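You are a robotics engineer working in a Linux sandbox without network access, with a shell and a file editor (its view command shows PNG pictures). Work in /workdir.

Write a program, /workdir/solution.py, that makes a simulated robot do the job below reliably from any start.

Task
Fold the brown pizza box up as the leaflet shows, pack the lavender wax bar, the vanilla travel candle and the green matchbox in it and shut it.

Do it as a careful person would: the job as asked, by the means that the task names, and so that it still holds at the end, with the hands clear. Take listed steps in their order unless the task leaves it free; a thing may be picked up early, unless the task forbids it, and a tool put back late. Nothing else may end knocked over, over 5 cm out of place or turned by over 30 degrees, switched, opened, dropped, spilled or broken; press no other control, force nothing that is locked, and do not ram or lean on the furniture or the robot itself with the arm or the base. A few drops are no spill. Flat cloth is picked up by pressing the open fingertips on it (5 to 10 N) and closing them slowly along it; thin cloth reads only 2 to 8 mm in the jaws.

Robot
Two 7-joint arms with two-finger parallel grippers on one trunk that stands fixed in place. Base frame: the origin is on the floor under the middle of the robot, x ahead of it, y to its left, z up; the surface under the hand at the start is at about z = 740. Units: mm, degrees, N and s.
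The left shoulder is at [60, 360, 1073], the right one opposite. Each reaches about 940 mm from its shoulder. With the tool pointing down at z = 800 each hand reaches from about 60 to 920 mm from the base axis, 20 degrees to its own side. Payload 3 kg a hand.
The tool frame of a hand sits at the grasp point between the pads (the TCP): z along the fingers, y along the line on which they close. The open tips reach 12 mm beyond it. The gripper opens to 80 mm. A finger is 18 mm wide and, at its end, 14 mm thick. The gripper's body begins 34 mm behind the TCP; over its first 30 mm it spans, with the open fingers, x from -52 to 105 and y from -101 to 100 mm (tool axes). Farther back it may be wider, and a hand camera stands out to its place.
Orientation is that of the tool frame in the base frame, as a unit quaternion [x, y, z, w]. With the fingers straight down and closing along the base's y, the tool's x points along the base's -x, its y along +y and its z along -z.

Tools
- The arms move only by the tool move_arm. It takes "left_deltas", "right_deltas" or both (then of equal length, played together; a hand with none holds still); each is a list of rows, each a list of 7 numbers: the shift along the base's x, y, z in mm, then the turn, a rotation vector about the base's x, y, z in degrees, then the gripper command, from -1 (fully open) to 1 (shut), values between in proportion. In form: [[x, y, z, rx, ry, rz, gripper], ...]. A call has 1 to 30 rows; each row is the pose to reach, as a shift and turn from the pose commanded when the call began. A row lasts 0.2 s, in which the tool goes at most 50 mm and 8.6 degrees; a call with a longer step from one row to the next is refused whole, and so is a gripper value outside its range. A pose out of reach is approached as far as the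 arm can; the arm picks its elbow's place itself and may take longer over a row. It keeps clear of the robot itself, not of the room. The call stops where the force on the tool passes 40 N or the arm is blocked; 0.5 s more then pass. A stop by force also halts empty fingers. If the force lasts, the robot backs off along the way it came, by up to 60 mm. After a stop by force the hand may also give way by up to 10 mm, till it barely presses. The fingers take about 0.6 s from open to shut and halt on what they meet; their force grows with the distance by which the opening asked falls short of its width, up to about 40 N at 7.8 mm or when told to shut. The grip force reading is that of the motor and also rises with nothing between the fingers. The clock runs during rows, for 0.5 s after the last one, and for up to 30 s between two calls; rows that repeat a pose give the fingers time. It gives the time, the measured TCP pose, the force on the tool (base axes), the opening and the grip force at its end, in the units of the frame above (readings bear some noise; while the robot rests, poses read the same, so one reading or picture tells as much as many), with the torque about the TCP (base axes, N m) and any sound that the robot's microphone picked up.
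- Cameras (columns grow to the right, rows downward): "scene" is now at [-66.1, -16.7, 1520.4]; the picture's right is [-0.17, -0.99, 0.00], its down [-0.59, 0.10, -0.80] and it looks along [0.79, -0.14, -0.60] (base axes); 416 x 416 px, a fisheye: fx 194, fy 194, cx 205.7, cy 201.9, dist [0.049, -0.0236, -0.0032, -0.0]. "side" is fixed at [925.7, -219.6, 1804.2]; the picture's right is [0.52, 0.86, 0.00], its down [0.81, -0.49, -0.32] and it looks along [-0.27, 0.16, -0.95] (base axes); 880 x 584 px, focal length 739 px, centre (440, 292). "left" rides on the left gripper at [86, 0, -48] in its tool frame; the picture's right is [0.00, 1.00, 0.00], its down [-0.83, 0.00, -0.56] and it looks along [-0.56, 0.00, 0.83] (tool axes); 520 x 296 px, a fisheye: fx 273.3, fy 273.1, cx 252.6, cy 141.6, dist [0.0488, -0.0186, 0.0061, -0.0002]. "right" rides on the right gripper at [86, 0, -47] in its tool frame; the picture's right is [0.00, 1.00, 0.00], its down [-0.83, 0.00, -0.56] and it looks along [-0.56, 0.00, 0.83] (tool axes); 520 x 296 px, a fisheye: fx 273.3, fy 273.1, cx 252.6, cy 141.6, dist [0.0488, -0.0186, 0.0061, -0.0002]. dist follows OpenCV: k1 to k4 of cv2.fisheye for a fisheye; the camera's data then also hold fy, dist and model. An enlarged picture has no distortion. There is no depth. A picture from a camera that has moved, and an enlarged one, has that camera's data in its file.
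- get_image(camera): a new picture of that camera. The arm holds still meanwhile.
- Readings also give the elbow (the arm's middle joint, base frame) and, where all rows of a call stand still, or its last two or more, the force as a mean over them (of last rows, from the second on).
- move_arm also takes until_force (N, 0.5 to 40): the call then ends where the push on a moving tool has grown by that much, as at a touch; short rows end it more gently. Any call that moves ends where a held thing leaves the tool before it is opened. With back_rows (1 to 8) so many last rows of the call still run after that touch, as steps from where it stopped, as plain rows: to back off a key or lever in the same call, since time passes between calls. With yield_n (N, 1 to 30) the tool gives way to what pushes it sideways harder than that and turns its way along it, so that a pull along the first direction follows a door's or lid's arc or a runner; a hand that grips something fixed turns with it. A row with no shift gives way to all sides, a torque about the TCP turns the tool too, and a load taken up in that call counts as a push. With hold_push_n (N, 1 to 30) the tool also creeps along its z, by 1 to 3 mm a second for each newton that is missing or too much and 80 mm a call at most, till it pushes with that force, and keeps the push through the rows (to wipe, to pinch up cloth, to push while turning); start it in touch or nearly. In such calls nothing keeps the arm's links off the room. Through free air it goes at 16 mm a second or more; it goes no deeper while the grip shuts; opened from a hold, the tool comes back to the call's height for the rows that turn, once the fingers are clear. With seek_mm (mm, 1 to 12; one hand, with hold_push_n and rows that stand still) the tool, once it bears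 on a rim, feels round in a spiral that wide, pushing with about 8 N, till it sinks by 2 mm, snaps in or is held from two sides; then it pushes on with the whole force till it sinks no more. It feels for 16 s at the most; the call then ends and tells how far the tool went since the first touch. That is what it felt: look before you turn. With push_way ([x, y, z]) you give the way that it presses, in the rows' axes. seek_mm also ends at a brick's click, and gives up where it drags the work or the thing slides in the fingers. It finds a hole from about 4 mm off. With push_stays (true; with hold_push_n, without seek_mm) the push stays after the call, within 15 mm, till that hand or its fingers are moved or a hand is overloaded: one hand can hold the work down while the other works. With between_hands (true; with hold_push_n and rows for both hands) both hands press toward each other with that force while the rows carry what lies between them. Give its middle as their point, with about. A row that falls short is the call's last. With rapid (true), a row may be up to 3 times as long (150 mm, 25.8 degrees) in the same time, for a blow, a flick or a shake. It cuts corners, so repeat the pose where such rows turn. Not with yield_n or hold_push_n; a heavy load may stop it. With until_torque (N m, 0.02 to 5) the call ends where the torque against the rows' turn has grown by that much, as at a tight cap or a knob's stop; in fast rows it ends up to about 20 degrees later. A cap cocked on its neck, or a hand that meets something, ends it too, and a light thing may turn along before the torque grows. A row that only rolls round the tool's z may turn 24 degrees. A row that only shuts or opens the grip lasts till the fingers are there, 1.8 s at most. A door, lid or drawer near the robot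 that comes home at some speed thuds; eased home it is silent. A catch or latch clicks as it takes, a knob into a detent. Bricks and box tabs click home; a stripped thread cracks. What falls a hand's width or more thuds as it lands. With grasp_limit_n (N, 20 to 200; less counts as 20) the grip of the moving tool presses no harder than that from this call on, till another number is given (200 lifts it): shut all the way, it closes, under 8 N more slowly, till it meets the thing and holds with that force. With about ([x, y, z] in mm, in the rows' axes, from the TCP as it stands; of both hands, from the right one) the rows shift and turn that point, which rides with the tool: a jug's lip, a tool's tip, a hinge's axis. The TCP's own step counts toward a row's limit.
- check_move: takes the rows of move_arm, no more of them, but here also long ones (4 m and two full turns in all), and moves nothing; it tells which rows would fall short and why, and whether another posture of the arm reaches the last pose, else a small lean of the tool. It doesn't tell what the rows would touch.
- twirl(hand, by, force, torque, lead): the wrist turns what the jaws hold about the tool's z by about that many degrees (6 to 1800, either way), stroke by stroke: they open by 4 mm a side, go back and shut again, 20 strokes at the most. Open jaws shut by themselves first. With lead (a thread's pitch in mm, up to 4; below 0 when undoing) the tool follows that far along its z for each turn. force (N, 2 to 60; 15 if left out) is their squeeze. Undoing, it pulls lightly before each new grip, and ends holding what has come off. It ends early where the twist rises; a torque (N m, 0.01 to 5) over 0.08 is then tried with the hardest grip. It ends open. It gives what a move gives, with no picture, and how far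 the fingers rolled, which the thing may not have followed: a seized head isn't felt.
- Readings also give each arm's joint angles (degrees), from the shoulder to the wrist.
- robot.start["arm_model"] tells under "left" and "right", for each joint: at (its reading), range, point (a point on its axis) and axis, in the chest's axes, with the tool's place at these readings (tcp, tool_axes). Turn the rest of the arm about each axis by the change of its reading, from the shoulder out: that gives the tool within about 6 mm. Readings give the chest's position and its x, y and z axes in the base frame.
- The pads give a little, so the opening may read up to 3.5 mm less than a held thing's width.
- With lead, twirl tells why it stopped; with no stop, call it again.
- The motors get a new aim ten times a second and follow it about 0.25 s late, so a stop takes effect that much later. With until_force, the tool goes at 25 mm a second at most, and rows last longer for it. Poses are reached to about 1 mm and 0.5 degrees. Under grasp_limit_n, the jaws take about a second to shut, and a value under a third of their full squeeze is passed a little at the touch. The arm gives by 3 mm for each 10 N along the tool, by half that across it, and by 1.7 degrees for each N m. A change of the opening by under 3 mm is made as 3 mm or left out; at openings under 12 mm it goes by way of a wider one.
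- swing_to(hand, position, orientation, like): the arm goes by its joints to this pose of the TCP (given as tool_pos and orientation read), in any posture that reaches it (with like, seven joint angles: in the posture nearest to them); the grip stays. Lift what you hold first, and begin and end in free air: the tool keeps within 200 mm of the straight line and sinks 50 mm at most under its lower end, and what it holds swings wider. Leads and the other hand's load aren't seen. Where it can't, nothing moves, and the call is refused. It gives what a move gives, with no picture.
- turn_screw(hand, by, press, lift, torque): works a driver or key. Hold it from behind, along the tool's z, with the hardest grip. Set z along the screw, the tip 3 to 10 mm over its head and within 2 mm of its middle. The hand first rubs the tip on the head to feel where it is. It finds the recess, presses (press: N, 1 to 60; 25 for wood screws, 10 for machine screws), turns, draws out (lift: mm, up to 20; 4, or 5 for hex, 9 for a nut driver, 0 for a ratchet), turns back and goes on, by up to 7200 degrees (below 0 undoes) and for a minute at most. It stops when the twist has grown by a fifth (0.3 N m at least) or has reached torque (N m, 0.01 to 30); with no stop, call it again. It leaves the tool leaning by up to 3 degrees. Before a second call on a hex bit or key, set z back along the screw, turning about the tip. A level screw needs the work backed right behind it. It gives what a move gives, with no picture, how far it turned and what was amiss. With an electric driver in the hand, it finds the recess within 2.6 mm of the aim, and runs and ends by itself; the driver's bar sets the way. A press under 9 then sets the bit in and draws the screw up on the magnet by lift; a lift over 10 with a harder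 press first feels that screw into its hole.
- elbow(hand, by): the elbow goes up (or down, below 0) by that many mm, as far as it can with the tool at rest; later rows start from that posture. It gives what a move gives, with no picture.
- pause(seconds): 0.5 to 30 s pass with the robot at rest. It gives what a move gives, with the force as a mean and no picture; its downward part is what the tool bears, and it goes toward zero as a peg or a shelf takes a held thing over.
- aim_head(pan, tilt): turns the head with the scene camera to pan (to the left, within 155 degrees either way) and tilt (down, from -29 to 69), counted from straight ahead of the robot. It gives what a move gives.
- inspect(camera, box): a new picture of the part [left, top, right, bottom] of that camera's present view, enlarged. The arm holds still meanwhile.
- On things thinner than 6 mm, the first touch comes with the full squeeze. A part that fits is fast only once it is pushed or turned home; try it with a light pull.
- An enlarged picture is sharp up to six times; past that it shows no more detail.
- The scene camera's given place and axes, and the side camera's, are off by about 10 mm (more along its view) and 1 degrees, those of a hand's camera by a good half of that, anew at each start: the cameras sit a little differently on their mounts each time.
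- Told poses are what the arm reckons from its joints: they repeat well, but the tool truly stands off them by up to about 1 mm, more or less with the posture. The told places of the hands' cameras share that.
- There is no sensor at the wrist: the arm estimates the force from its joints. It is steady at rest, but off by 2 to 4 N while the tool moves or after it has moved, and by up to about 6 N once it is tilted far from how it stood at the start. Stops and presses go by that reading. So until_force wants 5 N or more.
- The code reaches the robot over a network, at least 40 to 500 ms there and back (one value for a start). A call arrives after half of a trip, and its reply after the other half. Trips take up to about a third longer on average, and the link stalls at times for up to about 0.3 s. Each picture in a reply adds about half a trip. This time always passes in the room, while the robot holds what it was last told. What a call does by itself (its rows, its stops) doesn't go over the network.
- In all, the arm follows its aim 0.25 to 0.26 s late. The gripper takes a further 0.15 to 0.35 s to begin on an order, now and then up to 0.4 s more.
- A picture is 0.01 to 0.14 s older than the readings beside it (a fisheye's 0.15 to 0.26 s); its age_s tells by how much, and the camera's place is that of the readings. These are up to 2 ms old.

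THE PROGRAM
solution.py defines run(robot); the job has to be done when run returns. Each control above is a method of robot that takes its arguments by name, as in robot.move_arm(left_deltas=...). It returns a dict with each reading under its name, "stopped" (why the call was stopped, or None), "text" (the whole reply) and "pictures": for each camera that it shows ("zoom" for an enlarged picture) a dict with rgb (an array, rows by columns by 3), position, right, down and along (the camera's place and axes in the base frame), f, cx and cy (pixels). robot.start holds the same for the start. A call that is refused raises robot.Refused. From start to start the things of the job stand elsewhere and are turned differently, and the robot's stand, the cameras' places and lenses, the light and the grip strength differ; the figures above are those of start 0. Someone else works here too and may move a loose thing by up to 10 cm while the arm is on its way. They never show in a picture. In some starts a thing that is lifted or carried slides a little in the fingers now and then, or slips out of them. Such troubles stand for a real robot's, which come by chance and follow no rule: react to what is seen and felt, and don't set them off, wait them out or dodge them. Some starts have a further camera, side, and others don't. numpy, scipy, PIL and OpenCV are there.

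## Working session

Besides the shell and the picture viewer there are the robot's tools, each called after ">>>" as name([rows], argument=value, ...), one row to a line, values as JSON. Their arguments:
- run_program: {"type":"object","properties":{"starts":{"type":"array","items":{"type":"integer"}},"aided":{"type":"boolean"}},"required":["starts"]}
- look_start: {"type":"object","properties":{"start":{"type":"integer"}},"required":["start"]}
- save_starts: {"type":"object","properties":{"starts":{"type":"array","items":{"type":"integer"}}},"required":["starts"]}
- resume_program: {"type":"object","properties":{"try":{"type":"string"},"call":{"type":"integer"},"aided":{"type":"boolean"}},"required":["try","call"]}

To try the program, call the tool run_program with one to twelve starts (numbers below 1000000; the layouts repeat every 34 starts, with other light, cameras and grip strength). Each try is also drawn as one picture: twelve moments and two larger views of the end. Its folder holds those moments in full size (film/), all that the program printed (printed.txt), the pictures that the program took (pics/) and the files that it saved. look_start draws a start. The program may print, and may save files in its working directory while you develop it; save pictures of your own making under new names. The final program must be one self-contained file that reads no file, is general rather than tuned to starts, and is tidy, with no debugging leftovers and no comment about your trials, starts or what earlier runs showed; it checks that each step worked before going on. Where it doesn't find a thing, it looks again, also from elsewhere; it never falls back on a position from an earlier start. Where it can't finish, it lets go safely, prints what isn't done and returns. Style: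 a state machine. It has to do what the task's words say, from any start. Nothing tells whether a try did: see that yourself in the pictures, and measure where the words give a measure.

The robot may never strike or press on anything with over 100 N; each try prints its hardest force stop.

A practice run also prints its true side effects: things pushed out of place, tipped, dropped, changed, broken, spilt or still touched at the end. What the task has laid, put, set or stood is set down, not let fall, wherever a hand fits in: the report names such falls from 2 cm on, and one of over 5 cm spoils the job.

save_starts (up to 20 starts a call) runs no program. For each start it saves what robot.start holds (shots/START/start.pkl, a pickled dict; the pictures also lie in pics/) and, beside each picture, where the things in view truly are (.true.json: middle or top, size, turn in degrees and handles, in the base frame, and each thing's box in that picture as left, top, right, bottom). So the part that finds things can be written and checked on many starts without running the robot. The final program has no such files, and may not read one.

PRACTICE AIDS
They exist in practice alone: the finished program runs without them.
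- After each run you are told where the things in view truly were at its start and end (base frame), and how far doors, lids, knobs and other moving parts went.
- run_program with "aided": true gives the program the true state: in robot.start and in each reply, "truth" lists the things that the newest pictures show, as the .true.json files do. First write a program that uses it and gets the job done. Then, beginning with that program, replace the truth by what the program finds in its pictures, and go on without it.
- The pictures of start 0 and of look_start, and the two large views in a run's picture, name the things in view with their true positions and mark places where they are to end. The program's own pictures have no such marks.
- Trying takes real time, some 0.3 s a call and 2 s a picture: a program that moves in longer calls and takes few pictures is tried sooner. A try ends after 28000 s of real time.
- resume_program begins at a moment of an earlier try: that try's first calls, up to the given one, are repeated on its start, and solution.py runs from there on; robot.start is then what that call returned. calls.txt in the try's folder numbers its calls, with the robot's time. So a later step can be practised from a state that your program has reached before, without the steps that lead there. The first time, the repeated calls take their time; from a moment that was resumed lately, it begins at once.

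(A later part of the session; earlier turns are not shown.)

```bash
cd /workdir; for s in 6 8 10 11 13 15 17; do echo "== $s"; grep -A1 -E "LOCK_FRONT seen|heard" runs/070_start$s/trace.txt | grep -v "^--" | grep -v STOP | head -7 | cut -c1-150; done; grep -B3 -A3 edge runs/070_start17/trace.txt | cut -c1-200
```

```text
== 6
  heard 286 click, click
300 LOCK_FRONT seen 534.7 129.7 -0.0 | 90 91 88 91 89 90 92 74 69 0 1 -2 0 -0 2.2s (np.float64(0.9556214974646207), [])
300            true 534.0 131.0 0.0 | 90 89 91 93 90 90 89 89 90 0 0 0 -0 0
331 LOCK_FRONT seen 535.5 129.9 0.2 | 91 91 88 91 89 90 90 76 68 0 1 -2 -0 0 2.5s (np.float64(0.955600057693718), [])
331            true 535.0 132.0 0.0 | 90 89 91 93 90 90 89 89 90 0 0 0 -0 0
362 LOCK_FRONT seen 536.4 130.3 0.5 | 91 91 88 91 90 90 91 76 70 0 1 -2 -0 0 2.4s (np.float64(0.9572604846767944), [])
362            true 536.0 132.0 0.0 | 90 89 91 93 90 90 89 89 90 0 0 0 -0 0
== 8
  heard 302 click, click
316 LOCK_FRONT seen 544.6 141.9 2.0 | 91 90 88 90 87 90 91 76 70 -0 1 -2 0 -0 2.4s (np.float64(0.9572402547022183), [])
316            true 545.0 143.0 2.0 | 90 89 89 91 90 90 89 88 91 0 0 0 -0 0
347 LOCK_FRONT seen 545.1 141.9 2.2 | 91 90 87 90 87 90 91 76 70 -1 1 -1 0 0 2.4s (np.float64(0.9586530300502749), [])
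347            true 545.0 143.0 2.0 | 90 89 89 91 90 90 89 89 90 0 0 0 -0 0
378 LOCK_FRONT seen 545.7 142.3 2.5 | 91 90 87 90 87 90 91 76 70 -1 1 -1 -0 0 2.3s (np.float64(0.9547173884696837), [])
378            true 546.0 143.0 2.0 | 90 89 89 91 90 90 89 89 90 0 0 0 -0 0
== 10
  heard 274 click, click
288 LOCK_FRONT seen 584.4 139.3 -0.2 | 91 91 86 91 88 90 92 77 69 -1 0 -2 -1 1 2.5s (np.float64(0.9578358918512786), [])
288            true 584.0 140.0 0.0 | 90 89 89 92 90 90 89 88 91 0 0 0 -0 0
319 LOCK_FRONT seen 585.7 139.9 0.3 | 91 91 86 91 90 90 91 76 69 -1 0 -2 -1 1 2.3s (np.float64(0.9618351791541808), [])
319            true 585.0 141.0 0.0 | 90 89 89 92 90 90 89 88 91 0 0 0 -0 0
350 LOCK_FRONT seen 586.9 140.4 0.7 | 91 91 86 91 89 90 91 77 69 -0 0 -2 -0 1 2.5s (np.float64(0.9601549542514004), [])
350            true 586.0 141.0 0.0 | 90 89 89 92 90 90 89 89 90 0 0 0 -0 0
== 11
  heard 278 click, click
292 LOCK_FRONT seen 590.7 135.3 1.2 | 91 90 87 89 88 90 91 79 77 0 1 -1 1 -1 2.4s (np.float64(0.9538281455373536), [])
292            true 590.0 135.0 1.0 | 90 89 87 90 90 90 89 89 90 0 0 0 -0 0
303 LOCK_FRONT seen 592.4 135.8 1.6 | 91 91 86 89 88 90 90 81 75 0 1 -1 1 -1 2.2s (np.float64(0.9529558870617257), [])
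303            true 592.0 135.0 1.0 | 90 90 87 90 90 90 89 94 85 0 0 0 -0 0
334 LOCK_FRONT seen 593.4 136.1 1.9 | 91 91 86 89 88 90 91 80 74 0 1 -1 0 -0 2.4s (np.float64(0.9531134422113985), [])
334            true 593.0 136.0 2.0 | 90 90 87 90 90 90 89 91 88 0 0 0 -0 0
== 13
  heard 313 click, click
327 LOCK_FRONT seen 618.4 125.3 -0.8 | 91 90 88 89 89 90 90 74 70 -0 1 -1 -0 0 2.5s (np.float64(0.9590163268159845), [])
327            true 619.0 125.0 -1.0 | 90 89 87 91 90 90 89 88 91 0 0 0 -0 0
358 LOCK_FRONT seen 617.5 125.1 -0.9 | 92 90 87 89 89 90 92 90 92 -0 1 -2 -0 0 2.2s (np.float64(0.9605433843908905), [])
358            true 618.0 125.0 -1.0 | 90 89 87 91 90 90 89 88 91 0 0 0 -0 0
369 LOCK_FRONT seen 619.0 127.6 -0.2 | 91 91 86 89 89 90 89 74 70 -0 1 -2 0 0 2.3s (np.float64(0.9505457267848832), [])
369            true 620.0 128.0 0.0 | 90 90 87 91 90 90 89 92 87 0 0 0 -0 0
== 15
  heard 269 click, click
283 LOCK_FRONT seen 538.2 135.8 -0.3 | 91 91 88 88 87 90 92 77 69 -0 1 -2 0 -0 2.3s (np.float64(0.9552176165784595), [])
283            true 538.0 136.0 0.0 | 90 89 89 90 90 90 89 89 90 0 0 0 0 -0
314 LOCK_FRONT seen 537.9 135.9 -0.3 | 91 90 87 89 87 90 91 76 70 -0 1 -2 0 -0 2.2s (np.float64(0.9553395776460758), [])
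314            true 537.0 136.0 0.0 | 90 89 89 89 90 90 89 90 90 0 0 0 -0 0
345 LOCK_FRONT seen 537.7 136.3 -0.0 | 91 91 87 89 87 90 91 77 69 -0 1 -2 0 -0 2.4s (np.float64(0.9553310949038225), [])
345            true 537.0 136.0 0.0 | 90 89 89 89 90 90 89 90 89 0 0 0 -0 0
== 17
  heard 313 click, click
327 LOCK_FRONT seen 584.6 130.5 0.8 | 91 91 87 91 87 90 91 82 74 -2 1 -2 -1 1 2.3s (np.float64(0.9114981168331936), [])
327            true 585.0 132.0 1.0 | 90 89 89 92 90 90 89 88 91 0 0 0 -0 0
358 LOCK_FRONT seen 584.0 130.5 0.7 | 91 91 87 91 88 90 91 82 74 -2 1 -2 -1 1 2.5s (np.float64(0.9468342926582409), [])
358            true 584.0 132.0 1.0 | 90 90 89 92 90 90 89 91 88 0 0 0 -0 0
369 LOCK_FRONT seen 583.3 130.4 0.4 | 91 91 86 91 87 90 91 98 91 -2 1 -2 -1 1 2.3s (np.float64(0.9090120774782467), [])
369            true 584.0 131.0 1.0 | 90 90 89 92 90 90 89 95 84 0 0 0 -0 0
53           true 593.0 134.0 2.0 | 0 0 0 0 0 0 -0 0 0 0 0 0 0 -0
68 CALIBRATE seen 595.7 135.4 1.7 | 0 0 0 0 0 0 0 0 0 0 0 0 0 0 2.4s (np.float64(0.8191277589786182), [])
68           true 593.0 134.0 2.0 | 0 0 0 0 0 0 -0 0 0 0 0 0 0 -0
  edge 500.5 {'scene': [-5.2, 1.5, 6.5, -0.0, 0.2, -0.7], 'left': [-8.8, -5.1, 13.7, -0.1, -0.1, -0.0], 'right': [-2.6, 2.4, -6.3, 0.1, 0.3, -0.7]}
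79 CALIBRATE seen 592.3 133.3 2.2 | 0 0 0 0 0 0 0 0 0 0 0 0 0 0 2.4s (np.float64(0.8191277589786182), [])
79           true 593.0 134.0 2.0 | 0 0 0 0 0 0 -0 0 0 0 0 0 0 -0
108 RAISE_SIDES seen 590.5 132.2 2.0 | 27 -1 -1 -0 -0 -1 -0 -1 -1 -1 1 -1 -0 0 0.6s (np.float64(0.8977186497772232), [])
```

```bash
cd /workdir; wc -l src/*.py solution.py; cat build.sh; cat src/a_base.py
```

```text
   436 src/a_base.py
   396 src/b_sight.py
   576 src/c_job.py
    57 src/shim_log.py
    39 src/shim_real.py
    53 src/shim_stub.py
  1504 solution.py
  3061 total
#!/bin/sh
# build.sh stub|log|final ["extra python"]
cd /workdir
case $1 in
 stub) cat src/a_base.py src/c_job.py src/shim_log.py src/shim_stub.py > solution.py;;
 log) cat src/a_base.py src/b_sight.py src/c_job.py src/shim_log.py src/shim_real.py > solution.py;;
 final) cat src/a_base.py src/b_sight.py src/c_job.py > solution.py;;
esac
[ -n "$2" ] && echo "$2" >> solution.py
python3 -m py_compile solution.py
"""Folds the flat pizza box up as its leaflet shows, packs three goods in it and shuts it.

The job is a state machine. Each state compares what the cameras last showed with its goal and
either passes on to the next state or makes one more attempt, clears the hands and looks again.

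Box frame: the origin is on the table under the middle of the box's floor, u points away from the
robot, v toward the lid and z up. Lengths are in mm, angles in degrees and forces in N.
"""
import contextlib
import enum
from collections import Counter, namedtuple

import cv2
import numpy as np
from scipy.spatial.transform import Rotation

LEFT, RIGHT = HANDS = ('left', 'right')
NEAR, FAR = -1, 1
OPEN, SHUT = -1.0, 1.0
X, Y, Z = np.eye(3)

TABLE = 740.0    # height of the table top
CARD = 3.0       # thickness of the card
CREASE = 1.4     # height of the flat blank's creases over the table
GIVE = 0.42      # how far a hand gives way for each newton
TIP = 12 * Z     # the middle of the fingertips, in the tool frame
FINGER = (9, 14)  # half of a finger's width, and its thickness


class Snag(Exception):
    """An attempt was cut short; the hands have to be cleared before the next one."""


class Slipped(Snag):
    """What lay between the fingers has left them."""


class GiveUp(Exception):
    """The job cannot be finished."""


# ---------------------------------------------------------------------------- geometry

def vec(*values):
    return np.array(values, float)


def sin(angle):
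    return np.sin(np.radians(angle))


def cos(angle):
    return np.cos(np.radians(angle))


def heading(azimuth):
    return vec(cos(azimuth), sin(azimuth), 0)


def spoke(angle):
    """The direction in the box's v-z plane that lies `angle` above +v."""
    return vec(0, cos(angle), sin(angle))


def turn(axis, angle):
    return cv2.Rodrigues(np.asarray(axis) * np.radians(angle))[0]


def between(start, end, count):
    """`count` even steps after `start`, the last of them at `end`."""
    return np.linspace(start, end, count + 1)[1:]


def stance(camera, lean=0, toward=None):
    """Fingers down, the hand's camera toward one azimuth and its body leaning toward another."""
    toward = camera if toward is None else toward
    return turn(heading(toward + 90), lean) @ turn(Z, camera - 180) @ np.diag([-1.0, 1.0, -1.0])


def lowest_point(axes):
    """The lowest point of the shut fingertips, in the tool frame."""
    return TIP - X * FINGER[0] * np.sign(axes[2, 0]) * (abs(axes[2, 0]) > 0.02)


def gap(width):
    """The gripper command for an opening."""
    return 1 - np.clip(width, 0, 80) / 40


class Pose(namedtuple('Pose', 'at axes grip')):
    """A TCP place, the tool's axes and a gripper command (None keeps the present one)."""

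    def shifted(self, by):
        return self._replace(at=self.at + by)

    def gripping(self, grip):
        return self._replace(grip=grip)


# ---------------------------------------------------------------------------- the blank

Panel = namedtuple('Panel', 'parent crease out outline')


def side_panels(side):
    """The side wall, its two ears and the lid's wing on the near or the far side."""
    name, out = ('near', 180) if side == NEAR else ('far', 0)

    def mirrored(*points):
        return [(side * u, v) for u, v in points]

    return {
        f'{name} side': Panel('floor', (side * 81.5, 0), out, mirrored(
            (81.5, -83.3), (129.6, -83.3), (129.6, 83.3), (81.5, 83.3))),
        f'{name} back ear': Panel(f'{name} side', (side * 106, 83.3), 90, mirrored(
            (84.5, 83.3), (127.5, 83.3), (127.5, 119), (118, 138.5), (84.5, 138.5))),
        f'{name} front ear': Panel(f'{name} side', (side * 106, -83.3), 270, mirrored(
            (84.5, -83.3), (127.5, -83.3), (127.5, -123), (118, -142), (84.5, -142))),
        f'{name} wing': Panel('lid', (side * 77, 216), out, mirrored(
            (77, 141.5), (85, 143), (93, 149), (101, 158), (116.5, 185), (116.5, 276), (77, 291))),
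    }


def strip(half, start, end, half_at_end=None):
    half_at_end = half if half_at_end is None else half_at_end
    return [(-half, start), (half, start), (half_at_end, end), (-half_at_end, end)]


# Every panel of the flat blank, after its parent: a point on its crease, the azimuth in which it
# lies from there, and its outline.
PANELS = {
    'floor': Panel(None, None, None, strip(81.5, -86.5, 86.5)),
    'front wall': Panel('floor', (0, -86.5), 270, strip(82.5, -86.5, -134.6)),
    'wall top': Panel('front wall', (0, -134.6), 270, strip(80.5, -134.6, -141.4)),
    'inner wall': Panel('wall top', (0, -141.4), 270, strip(78.5, -141.4, -186.6, 76)),
    'back wall': Panel('floor', (0, 86.5), 90, strip(81.5, 86.5, 134.7)),
    'lid': Panel('back wall', (0, 134.7), 90, strip(77, 134.7, 297.6)),
    'flap': Panel('lid', (0, 297.6), 90, strip(72, 297.6, 338, 60.5)),
    **side_panels(NEAR),
    **side_panels(FAR),
}


def named(side, part):
    return f"{'near' if side == NEAR else 'far'} {part}"


class Box:
    """Where the box lies and how far each panel is folded up from its parent."""

    def __init__(self, x=0.0, y=0.0, yaw=0.0, angles=None):
        self.x, self.y, self.yaw = x, y, yaw
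        self.angles = dict(angles or {name: 0.0 for name in PANELS if name != 'floor'})
        self.axes = turn(Z, yaw)
        self.origin = vec(x, y, TABLE)

    def __getitem__(self, panel):
        return self.angles[panel]

    def folded(self, angles):
        return Box(self.x, self.y, self.yaw, {**self.angles, **angles})

    def to_base(self, place):
        return self.origin + np.asarray(place, float) @ self.axes.T

    def to_box(self, place):
        return (np.asarray(place, float) - self.origin) @ self.axes

    def pose(self, place, axes, grip=SHUT, point=TIP):
        """The pose that puts a point of the tool at a place, with place and axes in the box frame."""
        axes = self.axes @ axes
        return Pose(self.to_base(place) - axes @ point, axes, grip)

    def mounts(self):
        """For each panel, the turn and shift that take its flat outline to the base frame."""
        mounts = {'floor': (self.axes, self.origin + CREASE * Z)}
        for name, angle in self.angles.items():
            panel = PANELS[name]
            axes, origin = mounts[panel.parent]
            fold, crease = turn(heading(panel.out - 90), angle), vec(*panel.crease, 0)
            mounts[name] = axes @ fold, origin + axes @ (crease - fold @ crease)
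        return mounts

    def locate(self, panel, u, v, z=0):
        """Where a point of the flat blank is now, in the box frame."""
        axes, origin = self.mounts()[panel]
        return self.to_box(origin + axes @ vec(u, v, z))


Good = namedtuple('Good', 'name length width height hue spot camera')

# The goods in packing order, each with its hue (from green to purple), its place in the box and
# the way the hand faces there.
GOODS = (Good('lavender wax bar', 100, 44, 18, 1, (30, 10), 270),
         Good('vanilla travel candle', 54, 54, 21, 0, (-35, -21), 180),
         Good('green matchbox', 56, 37, 17, -1, (-34, 39), 270))


# ---------------------------------------------------------------------------- the arms

class Arms:
    """Moves the hands along poses in the base frame and keeps the newest readings."""

    def __init__(self, robot):
        self.robot = robot
        self.reading = robot.start
        self.clicks = 0
        self.aims = {hand: Pose(*self.place(hand), gap(self.opening(hand))) for hand in HANDS}

    def place(self, hand):
        return (vec(*self.reading[f'{hand}_tool_pos']),
                Rotation.from_quat(self.reading[f'{hand}_orientation']).as_matrix())

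    def point(self, hand, point=TIP):
        at, axes = self.place(hand)
        return at + axes @ point

    def force(self, hand):
        return vec(*self.reading[f'{hand}_contact_force'])

    def opening(self, hand):
        return self.reading[f'{hand}_opening']

    def call(self, control, **arguments):
        """Runs a control that gives readings, and raises Snag if it was stopped or fell short."""
        try:
            self.reading = getattr(self.robot, control)(**arguments)
        except self.robot.Refused as refusal:
            raise Snag(str(refusal)) from refusal
        self.clicks += (self.reading.get('heard') or '').count('click')
        if self.reading['stopped'] or (control == 'move_arm' and 'out of reach' in self.reading['text']):
            self.aims = {hand: Pose(*self.place(hand), self.aims[hand].grip) for hand in HANDS}
            why = (self.reading['stopped'] or 'out of reach').split(' (the readings')[0].split(';')[0]
            raise Slipped(why) if 'left the tool' in why else Snag(why)

    def play(self, rows, **options):
        """Plays one pose a row for each hand in `rows`; the shorter list waits at its end."""
        count = max(map(len, rows.values()))
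        for first in range(0, count, 30):
            for hand, poses in rows.items():
                start = self.aims[hand]
                part = [poses[min(i, len(poses) - 1)] for i in range(first, min(first + 30, count))]
                options[f'{hand}_deltas'] = [
                    [*map(float, pose.at - start.at),
                     *map(float, np.degrees(Rotation.from_matrix(pose.axes @ start.axes.T).as_rotvec())),
                     float(pose.grip)] for pose in part]
                self.aims[hand] = part[-1]
            self.call('move_arm', **options)

    def line(self, hand, poses, step, swing):
        """Rows that lead straight from pose to pose, by at most `step` mm and `swing` degrees."""
        start, rows = self.aims[hand], []
        for pose in poses:
            grip = start.grip if pose.grip is None else pose.grip
            shift = pose.at - start.at
            twist = Rotation.from_matrix(pose.axes @ start.axes.T).as_rotvec()
            count = max(np.linalg.norm(shift) / step, np.degrees(np.linalg.norm(twist)) / swing, 1)
            rows += [Pose(start.at + shift * t, Rotation.from_rotvec(twist * t).as_matrix() @ start.axes, grip)
                     for t in between(0, 1, int(np.ceil(count)))]
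            start = rows[-1]
        return rows

    def go(self, step=40, swing=8, **options):
        """Leads each hand given as a keyword through a pose or a list of poses; other keywords go to move_arm."""
        paths = {hand: options.pop(hand) for hand in HANDS if hand in options}
        self.play({hand: self.line(hand, [path] if isinstance(path, Pose) else path, step, swing)
                   for hand, path in paths.items()}, **options)

    def move(self, hand, *poses, **options):
        self.go(**{hand: list(poses)}, **options)

    def shift(self, hand, by, **options):
        self.move(hand, self.aims[hand].shifted(by), **options)

    def grip(self, hand, grip, **options):
        self.move(hand, self.aims[hand].gripping(grip), **options)

    def settle(self):
        """With both hands free, takes over the measured place of one that isn't where it is thought to be."""
        for hand, aim in self.aims.items():
            if np.linalg.norm(self.place(hand)[0] - aim.at) > 2.5:
                self.aims[hand] = Pose(*self.place(hand), aim.grip)

    def wait(self, seconds):
        self.call('pause', seconds=seconds)

    def raise_elbow(self, hand):
        """An elbow swings outward near the other arm; this brings it back over the table."""
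        self.call('elbow', hand=hand, by=300)

    def spread_right_elbow(self):
        """Lowers the right elbow outward, which turns that forearm away from the left wrist."""
        before = self.reading['right_elbow'][1]
        if before > -310:
            self.call('elbow', hand=RIGHT, by=-30)
            if self.reading['right_elbow'][1] > before:
                self.raise_elbow(RIGHT)


class Holder:
    """The right hand's shut fingers pressing the blank on the table against the left hand's push."""

    PRESS = 22

    def __init__(self, arms, box, v, lean):
        self.arms = arms
        axes = stance(270, lean)

        def at(z):
            return box.pose((0, v, z), axes, point=lowest_point(axes))

        arms.move(RIGHT, at(130))
        arms.spread_right_elbow()
        arms.move(RIGHT, at(70), at(CARD + 3))
        arms.move(RIGHT, at(CARD - 12 * GIVE), step=2)
        for _ in range(2):
            arms.play({RIGHT: self.rows(vec(0, 0, 0), 2)})

    def rows(self, push, count):
        """Rows that keep up the press and balance a push felt by the other hand."""
        change = (self.arms.force(RIGHT) - vec(-push[0], -push[1], self.PRESS)) * GIVE * 0.8
        return [self.arms.aims[RIGHT].shifted(change * t) for t in between(0, 1, count)]


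class Lever:
    """An outer face of one hand's shut fingers, working on the free edge of a level panel.

    Places are (outward, up) from the panel's crease and tell where the face's lower edge is.
    """

    def __init__(self, arms, box, hand, axes, crease, out, width, holder=None):
        self.arms, self.hand, self.width, self.holder = arms, hand, width, holder
        self.axes = box.axes @ axes
        self.out = box.axes @ heading(out)
        self.crease = box.to_base((*crease, CREASE))
        self.point = lowest_point(axes)
        inward = -self.out @ self.axes[:, :2]
        face = np.argmax(np.abs(inward))
        self.point[face] = FINGER[face] * np.sign(inward[face])

    def pose(self, place, offset=0):
        at = self.crease + self.out * place[0] + Z * place[1] + offset
        return Pose(at - self.axes @ self.point, self.axes, SHUT)

    def place(self):
        at = self.arms.point(self.hand, self.point) - self.crease
        return vec(at @ self.out, at[2])

    def push(self):
        return self.arms.force(self.hand) @ self.out

    def corner(self, angle, reach=None):
        """A point on the panel's outer face, by default at its free edge."""
        reach = self.width if reach is None else reach
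        return reach * vec(cos(angle), sin(angle)) + CARD / 2 * vec(sin(angle), -cos(angle))

    def force_for(self, push):
        """A force with the given outward part whose line runs through the holder, so nothing spins."""
        if not self.holder:
            return push * self.out
        apart = (self.arms.point(self.hand, self.point) - self.arms.point(RIGHT)) * vec(1, 1, 0)
        aside = apart - self.out * (apart @ self.out)
        return push * (self.out + aside / max(apart @ self.out, 1.4 * np.linalg.norm(aside)))

    def stroke(self, poses, push):
        rows = {RIGHT: self.holder.rows(self.force_for(push), len(poses))} if self.holder else {}
        self.arms.play({**rows, self.hand: poses})

    def feel_table(self):
        """Touches the flat panel from above; gives the table's place under it as this arm reckons."""
        inside = self.width - 20
        self.arms.move(self.hand, self.pose((inside, 60)), self.pose((inside, 6)))
        self.arms.move(self.hand, self.pose((inside, -1)), step=1)
        level = self.place()[1] - CARD
        self.arms.move(self.hand, self.pose((inside, 6)), self.pose((self.width + 7, 6)), step=8)
        return level

    def pry(self, start, top, level, push):
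        """Presses on the panel's edge with the fingertips at `level`, takes it up by friction from
        `start` to `top` degrees and lets it back."""
        home = vec(self.corner(start)[0] + 2, level)
        offset = vec(0, 0, 0)

        def lack(wanted):
            return (self.arms.force(self.hand) - self.force_for(wanted)) * GIVE * 0.8 * vec(1, 1, 0)

        def along(angle, extra):
            return self.pose(home + self.corner(angle) - self.corner(start), offset + extra)

        self.arms.move(self.hand, self.pose(home + vec(4, 0)), step=3)
        for _ in range(10):
            felt = self.push()
            if felt > push - 1:
                break
            wanted = min(push, felt + 7) if felt >= 2.5 else 0
            change = lack(wanted) if wanted else -3 * self.out
            change[2] = np.clip(0.7 * (level + 0.5 - self.place()[1]), -1, 1)
            self.stroke([along(start, change / 2), along(start, change)], wanted or 2)
            offset += change
        else:
            raise Snag('the edge was not felt')
        stops = np.linspace(start, top, int((top - start) / 16) + 2)
        for last, angle in zip(stops, stops[1:]):
            change = np.clip(lack(push), -2, 2)
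            self.stroke([along(last + (angle - last) * t, change * t) for t in between(0, 1, 4)], push)
            offset += change
        here, clear = along(top, 0), self.pose(home + vec(10, 8))
        self.stroke([here.shifted((clear.at - here.at) * t) for t in between(0, 1, 8)], 0)

    def bend(self, start, top, overlap, seconds):
        """Pushes a raised panel from `start` over to `top` degrees and holds it there.

        The card springs back to about 0.6 of that angle.
        """
        def contact(angle):
            if angle < 90:
                return self.corner(angle) - vec(0, overlap)
            return self.corner(angle, self.width - overlap)

        def load(angle):
            moment = min(8 * max(angle - start, 0), 230 + 0.4 * angle)
            return moment / (self.width - overlap) * vec(sin(angle), -cos(angle))

        outside = contact(start) + vec(6, 0)
        self.arms.move(self.hand, self.pose((outside[0] + 2, 70)))
        self.arms.move(self.hand, self.pose(outside), step=10)
        error = vec(0, 0)
        stops = np.linspace(start, top, int((top - start) / 20) + 2)
        for last, angle in zip(stops, stops[1:]):
            self.stroke([self.pose(contact(a) - GIVE * load(a) + error) for a in between(last, angle, 4)],
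                        load(angle)[0])
            error += 0.7 * (contact(angle) - self.place())
        self.arms.wait(seconds)
        rest, extra = 0.6 * (top - 15) - 10, error - GIVE * load(top)
        self.stroke([self.pose(contact(a) + extra * (a - rest) / (top - rest))
                     for a in between(top, rest, 9)], 0)
```

```bash
cd /workdir; sed -n 1,420p src/c_job.py
```

```text
# ---------------------------------------------------------------------------- the job

class State(enum.Enum):
    """The states in their order; the value says what is not done while a state lasts."""
    SURVEY = 'finding the flat box'
    PLACE = 'bringing the flat box to the table\'s edge'
    CALIBRATE = 'lining the cameras up'
    RAISE_SIDES = 'raising the sides'
    BEND_SIDES = 'standing the sides up'
    EARS = 'folding the ears in'
    RAISE_FRONT = 'raising the front wall'
    LOCK_FRONT = 'locking the inner wall'
    SHIFT = 'bringing the lid within reach'
    WINGS = 'folding the lid\'s wings up'
    FLAP = 'folding the lid\'s flap up'
    BACK_WALL = 'folding the back wall up'
    PACK = 'packing the goods'
    SHUT_LID = 'shutting the lid'
    DONE = 'nothing'


class Job:
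    """One method for each state: it returns True once its goal is seen to be met, and otherwise
    makes one attempt at the first thing that is missing."""

    def __init__(self, robot):
        self.arms = Arms(robot)
        self.sight = Sight(robot, self.arms)
        self.box = None
        self.attempts = Counter()
        self.room_to_open = 30

    def step(self, state):
        """Runs a state once and gives the state that follows."""
        self.room_to_open = {State.LOCK_FRONT: 45, State.PACK: 10}.get(state, 30)
        try:
            if getattr(self, state.name.lower())():
                return list(State)[list(State).index(state) + 1]
        except Snag as snag:
            print(f'{state.value}: {snag}')
        self.look()
        return state

    def look(self):
        """Clears the hands and finds the box anew, from other places if need be."""
        for aside in (vec(0, 0, 0), vec(-60, 110, 30), vec(-60, -110, 30)):
            self.clear_hands(aside)
            found = self.sight.find_box(self.box)
            if found:
                self.box = found
                return
        raise GiveUp('could not find the box')

    def attempt(self, what, limit=5):
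        """Counts an attempt, and tells how many came before it."""
        self.attempts[what] += 1
        if self.attempts[what] > limit:
            raise GiveUp(f'could not {what}')
        return self.attempts[what] - 1

    # ------------------------------------------------------------------------ common moves

    def outlook(self, hand):
        """Where a hand waits, with its camera on the box."""
        x, y = (self.box.x, self.box.y) if self.box else MIDDLE
        if hand == LEFT:
            return Pose(vec(x, y + 250, TABLE + 280), stance(90), OPEN)
        return Pose(vec(x, y - 190, TABLE + 280), stance(270), OPEN)

    def clear_hands(self, aside=0):
        """Lets go, backs both hands off and takes them to their outlooks."""
        arms = self.arms
        for _ in range(5):
            try:
                busy = [hand for hand in HANDS if arms.aims[hand].at[2] < TABLE + 220 or arms.opening(hand) < 75]
                holding = {hand: arms.aims[hand].gripping(gap(arms.opening(hand) + self.room_to_open))
                           for hand in busy if arms.opening(hand) > 1.2 and arms.aims[hand].grip > gap(arms.opening(hand) - 1)}
                if holding:
                    arms.go(**holding)
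                if arms.reading['right_elbow'][1] < -420:
                    arms.raise_elbow(RIGHT)
                if busy:
                    arms.go(**{hand: self.way_out(arms.aims[hand]) for hand in busy})
                for hand in busy:
                    arms.raise_elbow(hand)
                arms.go(grasp_limit_n=200, **{hand: [self.outlook(hand).shifted(aside)] * 3 for hand in HANDS})
                return arms.settle()
            except Snag as snag:
                print(f'clearing the hands: {snag}')
        raise GiveUp('could not clear the hands')

    @staticmethod
    def way_out(aim):
        """Poses that back a hand off along its fingers, gently at first, and then lift it."""
        poses = [aim.shifted(-back * aim.axes[:, 2]) for back in (3, 6, 10, 20, 40)]
        return poses + [poses[-1].shifted(max(TABLE + 230 - poses[-1].at[2], 0) * Z)]

    def pinch_side(self, hand, side, v, lean, height=26, splay=0):
        """Takes a standing side wall by its faces and holds it `splay` degrees outward."""
        axes = turn(Y, side * splay) @ stance(90 if hand == LEFT else 270, lean)
        u = side * (81.5 + height * np.tan(np.radians(splay)))
        self.arms.move(hand, self.box.pose((u + side * 6, v, 130), axes, gap(40)),
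                       self.box.pose((u + side * 6, v, 70), axes, gap(40)),
                       self.box.pose((u, v, height), axes, gap(40)))
        self.arms.grip(hand, SHUT)
        if not 1.2 < self.arms.opening(hand) < 8:
            raise Snag('the side wall is not in the fingers')

    def release_side(self, hand):
        self.arms.grip(hand, gap(32))
        self.arms.shift(hand, 60 * Z)

    def drag_blank(self, slack=1):
        """Tells whether the blank lies square at the table's edge, and otherwise drags it there."""
        box, arms = self.box, self.arms
        goal = Box(self.sight.table_edge + 85, 135)
        miss = goal.origin - box.origin
        if abs(miss[0]) < 10 * slack and abs(miss[1]) < 15 * slack and abs(box.yaw) < 2.5 * slack:
            return True
        self.attempt('drag the flat box into place', 9)

        def poses(t, z):
            there = Box(*(box.origin + miss * t)[:2], box.yaw * (1 - t))
            return {hand: there.pose((0, v, z), axes, point=lowest_point(axes))
                    for hand, v, axes in ((LEFT, 210, stance(90, 10)), (RIGHT, -112, stance(270, 15)))}

        def go(steps, **options):
            arms.go(**{hand: [step[hand] for step in steps] for hand in HANDS}, **options)

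        pressed = CARD - 4 * GIVE
        go([poses(0, 60), poses(0, CARD + 4)])
        go([poses(0, pressed)], step=1.5)
        count = int((np.linalg.norm(miss) + 2 * abs(box.yaw)) / 4) + 1
        self.sight.expect_move(goal)
        go([poses(t, pressed) for t in between(0, 1.08, count)])
        return False

    def slide_tray(self, behind_edge, y, slack=1):
        """Tells whether the tray stands square at a place, and otherwise slides it there."""
        box, goal = self.box, Box(self.sight.table_edge + behind_edge, y)
        miss = goal.origin - box.origin
        if abs(miss[0]) < 6 * slack and abs(miss[1]) < 10 * slack and abs(box.yaw) < 3 + slack:
            return True
        self.attempt('slide the tray along', 12)
        self.pinch_side(LEFT, NEAR, 20, 10)
        self.sight.expect_move(goal)
        self.arms.move(LEFT, goal.pose((-81.5, 20, 27), stance(90, 10)), step=15, swing=2)
        self.release_side(LEFT)
        return False

    def left_lever(self, panel, along, axes, holder_at, holder_lean):
        """Presses the blank down with the right hand and brings the left over a side, wing or flap."""
        box, (_, crease, out, outline) = self.box, PANELS[panel]
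        width = max(vec(*corner, 0) @ heading(out) for corner in outline) - vec(*crease, 0) @ heading(out)
        crease = (along, crease[1]) if out == 90 else (crease[0], along)
        over = vec(*crease, 100) + (width + 10) * heading(out)
        self.arms.move(LEFT, box.pose((over[0], max(over[1] + 40, holder_at + 200), 110), axes))
        self.arms.raise_elbow(LEFT)
        holder = Holder(self.arms, box, holder_at, holder_lean)
        self.arms.move(LEFT, box.pose(over + 40 * Y, axes))
        return Lever(self.arms, box, LEFT, axes, crease, out, width, holder)

    def leave_lever(self):
        arms = self.arms
        arms.shift(LEFT, 60 * Z)
        arms.shift(LEFT, vec(0, 120, 40))
        arms.shift(RIGHT, 10 * Z, step=3)

    def raise_panel(self, panel, lever, push):
        """Pries a flat panel up far enough for the fingers to get behind it."""
        edge = lever.crease + lever.out * lever.width
        if self.sight.table_edge - edge[0] > 7:
            lever.arms.move(LEFT, lever.pose((lever.width + 7, 50)), lever.pose((lever.width + 7, -2)))
            lever.pry(0, 57, -10, push - 5)
            return
        level = lever.feel_table()
        if self.box[panel] < 5:
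            lever.pry(0, 31, level, push)
        lever.pry(8, 57, level + 1.2, push - 5)

    # ------------------------------------------------------------------------ the states

    def survey(self):
        return self.box is not None

    def place(self):
        """Drags the blank square to the table's edge, with its near side overhanging."""
        return self.drag_blank()

    def calibrate(self):
        """Looks at the flat blank with the hands turned, which shows how each camera sits."""
        if self.sight.calibrated:
            return True
        self.attempt('line the cameras up', 3)
        views = self.sight.hand_views()
        for turned, back in ((180, -90), (0, 90)):
            self.arms.go(**{hand: [Pose(self.outlook(hand).at + back * X, stance(turned), OPEN)] * 3
                            for hand in HANDS})
            views += self.sight.hand_views()
            self.arms.go(**{hand: [self.outlook(hand)] * 3 for hand in HANDS})
        self.box = self.sight.calibrate(views, self.box)
        return True

    def raise_sides(self):
        for side, v, lean in ((NEAR, 44, 23), (FAR, 28, 15)):
            panel = named(side, 'side')
            if self.box[panel] < 17:
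                if not self.drag_blank(2.5):
                    return False
                self.attempt(f'raise the {panel}')
                self.sight.expect({panel: 26})
                self.raise_panel(panel, self.left_lever(panel, v, stance(90, lean), -v, 24), 13)
                self.leave_lever()
                return False
        return True

    def bend_sides(self):
        for side, top in ((FAR, 140), (NEAR, 130)):
            panel = named(side, 'side')
            if self.box[panel] < 66:
                if not self.drag_blank(3.5):
                    return False
                self.attempt(f'stand the {panel} up')
                self.sight.expect({panel: 0.59 * top})
                self.left_lever(panel, -30, stance(90, 15), -168, 15).bend(self.box[panel], top, 10, 10)
                self.leave_lever()
                return False
        return True

    def ears(self):
        for end, part in ((1, 'back ear'), (-1, 'front ear')):
            for side in (NEAR, FAR):
                panel = named(side, part)
                if self.box[panel] < 74:
                    if self.slide_tray(85, 135, 7):
                        self.fold_ear(panel, side, end)
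                    return False
        return True

    def fold_ear(self, panel, side, end):
        """One hand holds the side wall; the other sweeps the ear round, well past square."""
        box, arms = self.box, self.arms
        sweeper, holder, top = (LEFT, RIGHT, 156) if end > 0 else (RIGHT, LEFT, 150)
        self.attempt(f'fold the {panel} in')
        self.sight.expect({panel: 0.58 * top})
        axes = stance(180 - 90 * end, 10)

        def behind(angle, clearance=0, z=30):
            along, outward = vec(-side * sin(angle), end * cos(angle), 0), vec(side * cos(angle), end * sin(angle), 0)
            depth = np.abs(outward @ axes[:, :2]) @ FINGER + CARD / 2 + clearance
            return box.pose(vec(side * 86, end * 84.3, z) + 37 * along + depth * outward, axes)

        start = max(box[panel] - 15, 0)
        arms.move(sweeper, box.pose((side * 100, end * 170, 130), axes))
        self.pinch_side(holder, side, -end * 50, 15, splay=0 if arms.clicks else 7)
        arms.move(sweeper, behind(start, 14, 90), behind(start, 14))
        arms.move(sweeper, *map(behind, np.linspace(start, top, 16)))
        arms.wait(6)
        arms.move(sweeper, *map(behind, between(top, 70, 7)), behind(70, 0, 90))
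        self.release_side(holder)

    def raise_front(self):
        if self.box.locate('inner wall', 0, -186.6)[2] > 14:
            return True
        if not self.slide_tray(85, 135, 7):
            return False
        self.attempt('raise the front wall')
        self.sight.expect({'front wall': 10, 'wall top': 2, 'inner wall': 1})
        self.pinch_side(LEFT, NEAR, 61, 25, height=33)
        lever = Lever(self.arms, self.box, RIGHT, stance(180), (-45, -86.5), 270, 103.1)
        lever.pry(0, 42, lever.feel_table(), 9)
        return False

    def lock_front(self):
        """Rolls the front wall up and the inner wall over the ears, and clicks its tabs home."""
        box, arms = self.box, self.arms
        if arms.clicks and box['front wall'] > 80 and box['wall top'] + box['inner wall'] > 165:
            return True
        if not self.slide_tray(85, 135, 7):
            return False
        self.attempt('lock the inner wall', 4)
        self.sight.expect({'front wall': 89, 'wall top': 87, 'inner wall': 92, 'near side': 89, 'far side': 89,
                           'near front ear': 90, 'far front ear': 90})
        arms.clicks = 0

        def jaws(middle, z, width):
            return box.pose((0, middle, z), stance(180), gap(width))

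        def leading(out, up):
            """The jaws wide open, with the leading finger's outer face at a place from the crease."""
            return jaws(-86.5 - out - 13 - 25, up + CREASE, 50)

        def on_inner_wall(angle, reach, crease):
            return (-crease - reach * sin(angle) + 1.5 * cos(angle), 48 + reach * cos(angle) + 1.5 * sin(angle))

        def insist(*poses, **options):
            """The rolled wall slips between the jaws as it folds; that is no reason to stop."""
            for _ in range(3):
                try:
                    return arms.move(RIGHT, *poses, **options)
                except Slipped:
                    poses = poses[-1:]

        self.pinch_side(LEFT, NEAR, 61, 25, height=33)
        folded = box['wall top'] + box['inner wall']
        if folded < 35:
            arms.move(RIGHT, leading(112, 100), leading(112, 6), leading(108, 6))
            reaches = [(a, np.interp(a, (6, 40, 105), (100, 88, 84))) for a in between(6, 105, 18)]
            arms.move(RIGHT, *[leading(reach * cos(a), reach * sin(a)) for a, reach in reaches])
        else:
            places = [Box(angles={**box.angles, 'front wall': a}).locate('inner wall', 0, -180, -CARD / 2)
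                      for a in np.linspace(box['front wall'] - 15, 88, 12)]
            poses = [leading(-86.5 - v, z - CREASE) for _, v, z in places]
            arms.move(RIGHT, poses[0].shifted(40 * Z), *poses)
        overs = [a for a in range(36, 91, 6) if a > min(folded, 84)]
        insist(*[leading(*on_inner_wall(a, np.interp(a, (30, 78, 90), (43, 50, 45)), 3)) for a in overs])
        sag = 2
        for angle, outer in ((105, 10), (115, 8), (125, 6), (135, 4), (150, 2.5)):
            out, up = on_inner_wall(angle, np.interp(angle, (105, 150), (29, 34)), 6.8)
            insist(jaws(-86.5 - (out + outer) / 2, up + CREASE - sag, outer - out), step=2)
            sag = np.clip(GIVE * arms.force(RIGHT)[2], 0, 7)

        def height():
            return box.to_box(arms.point(RIGHT))[2]

        # The tabs scrape over the floor, so the walls are squeezed together a little at a time.
        for _ in range(7):
            middle, z = -88 + max(arms.opening(RIGHT) - 6, 10) / 2, height()
            insist(*[jaws(middle, z + rise, 0) for rise in np.linspace(0, 4, 8)])
            if arms.opening(RIGHT) < 7:
                raise Snag('the rolled wall is not in the fingers')
            if arms.opening(RIGHT) < 11.5:
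                break
            width = arms.opening(RIGHT) + 5
            insist(jaws(-88.5 + width / 2, height(), width))
            insist(jaws(-88.5 + width / 2, max(height() - 6, 11), width), step=2)
        insist(jaws(-82.8, height(), 18))
        insist(jaws(-82.8, 11, 18), step=3)
        insist(jaws(-82.8, 11, 0), grasp_limit_n=20)
        for z in (5, 0, -4, -7):
            insist(jaws(-82.8, z, 0), step=1)
            if arms.clicks > 1 or arms.force(RIGHT)[2] > 30:
                break
        insist(arms.aims[RIGHT].gripping(gap(12)))
        insist(jaws(-82.8, -6, 12), step=1)
        insist(jaws(-82.8, 12, 15), step=3)
        insist(jaws(-82.8, 12, 15 if arms.clicks else 60), jaws(-82.8, 12, 24 if arms.clicks else 60))
        arms.shift(RIGHT, 80 * Z)
        self.release_side(LEFT)
        return False

    def shift(self):
        """Slides the tray until the lid is in both hands' reach and only its near wing overhangs."""
        return self.slide_tray(102, 15)

    def wings(self):
        for side, v in ((NEAR, 266), (FAR, 262)):
            panel = named(side, 'wing')
            if self.box[panel] < 88:
                if not self.slide_tray(102, 15, 3):
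                    return False
                self.attempt(f'fold the {panel} up', 7)
                lever = self.left_lever(panel, v, stance(90, 21), 164, 12)
                if self.box[panel] < 17:
                    self.sight.expect({panel: 27})
                    self.raise_panel(panel, lever, 14)
                else:
                    self.sight.expect({panel: 96})
                    lever.bend(self.box[panel], 160, 9, 7)
                self.leave_lever()
                return False
        return True

    def flap(self):
        """The flap is left short of square: its spring against the front wall holds the lid shut."""
        if self.box['flap'] > 55:
            return True
        if not self.slide_tray(102, 15, 4):
            return False
        self.attempt('fold the flap up', 7)
        if self.box['flap'] < 17:
            self.sight.expect({'flap': 28})
            self.raise_panel('flap', self.left_lever('flap', 0, stance(180, 15), 166, 12), 13)
        else:
            self.sight.expect({'flap': 64})
            self.left_lever('flap', 0, stance(90, 8), 166, 12).bend(self.box['flap'], 105, 9, 8)
        self.leave_lever()
        return False

    def back_wall(self):
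        """Swings the lid up by its flap, kept straight so that the back wall's crease does the bending."""
        box, arms = self.box, self.arms
        if box['back wall'] > 17 and box['back wall'] + box['lid'] > 20:
            return True
        if not self.slide_tray(112, 50, 1.5):
            return False
        for side in (NEAR, FAR):
            ear = named(side, 'back ear')
            if box[ear] < 81.5 and self.attempts[f'fold the {ear} in'] < 3:
                self.fold_ear(ear, side, 1)  # an ear that stands out would jam the wall
                return False
        self.attempt('fold the back wall up', 3)
        self.sight.expect({'back wall': 38, 'lid': 0, 'flap': 62})

        def on_flap(wall, lid, flap, pull, depth=18, grip=SHUT):
            """The left hand on the flap's near end, slanted away from the right wrist."""
            slope = wall + lid + flap
            place = vec(-45, 86.5, CREASE) + 48.2 * spoke(wall) + (162.9 + pull) * spoke(wall + lid) + depth * spoke(slope)
            return box.pose(place, turn(X, slope - 90) @ stance(180, 20, 0), grip)

        start = vec(box['back wall'], box['lid'], box['flap'] + 3, 0)
        rise, end = box['back wall'] + 0.77 * box['lid'], vec(50, 0, 62, 3)
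        self.pinch_side(RIGHT, NEAR, -32, 36, height=38)
        arms.spread_right_elbow()
        arms.shift(RIGHT, -20 * GIVE * Z, step=2)
        arms.move(LEFT, on_flap(*start, 90, gap(40)), on_flap(*start, grip=gap(40)))
        arms.grip(LEFT, SHUT)
        if not 1.2 < arms.opening(LEFT) < 8:
```

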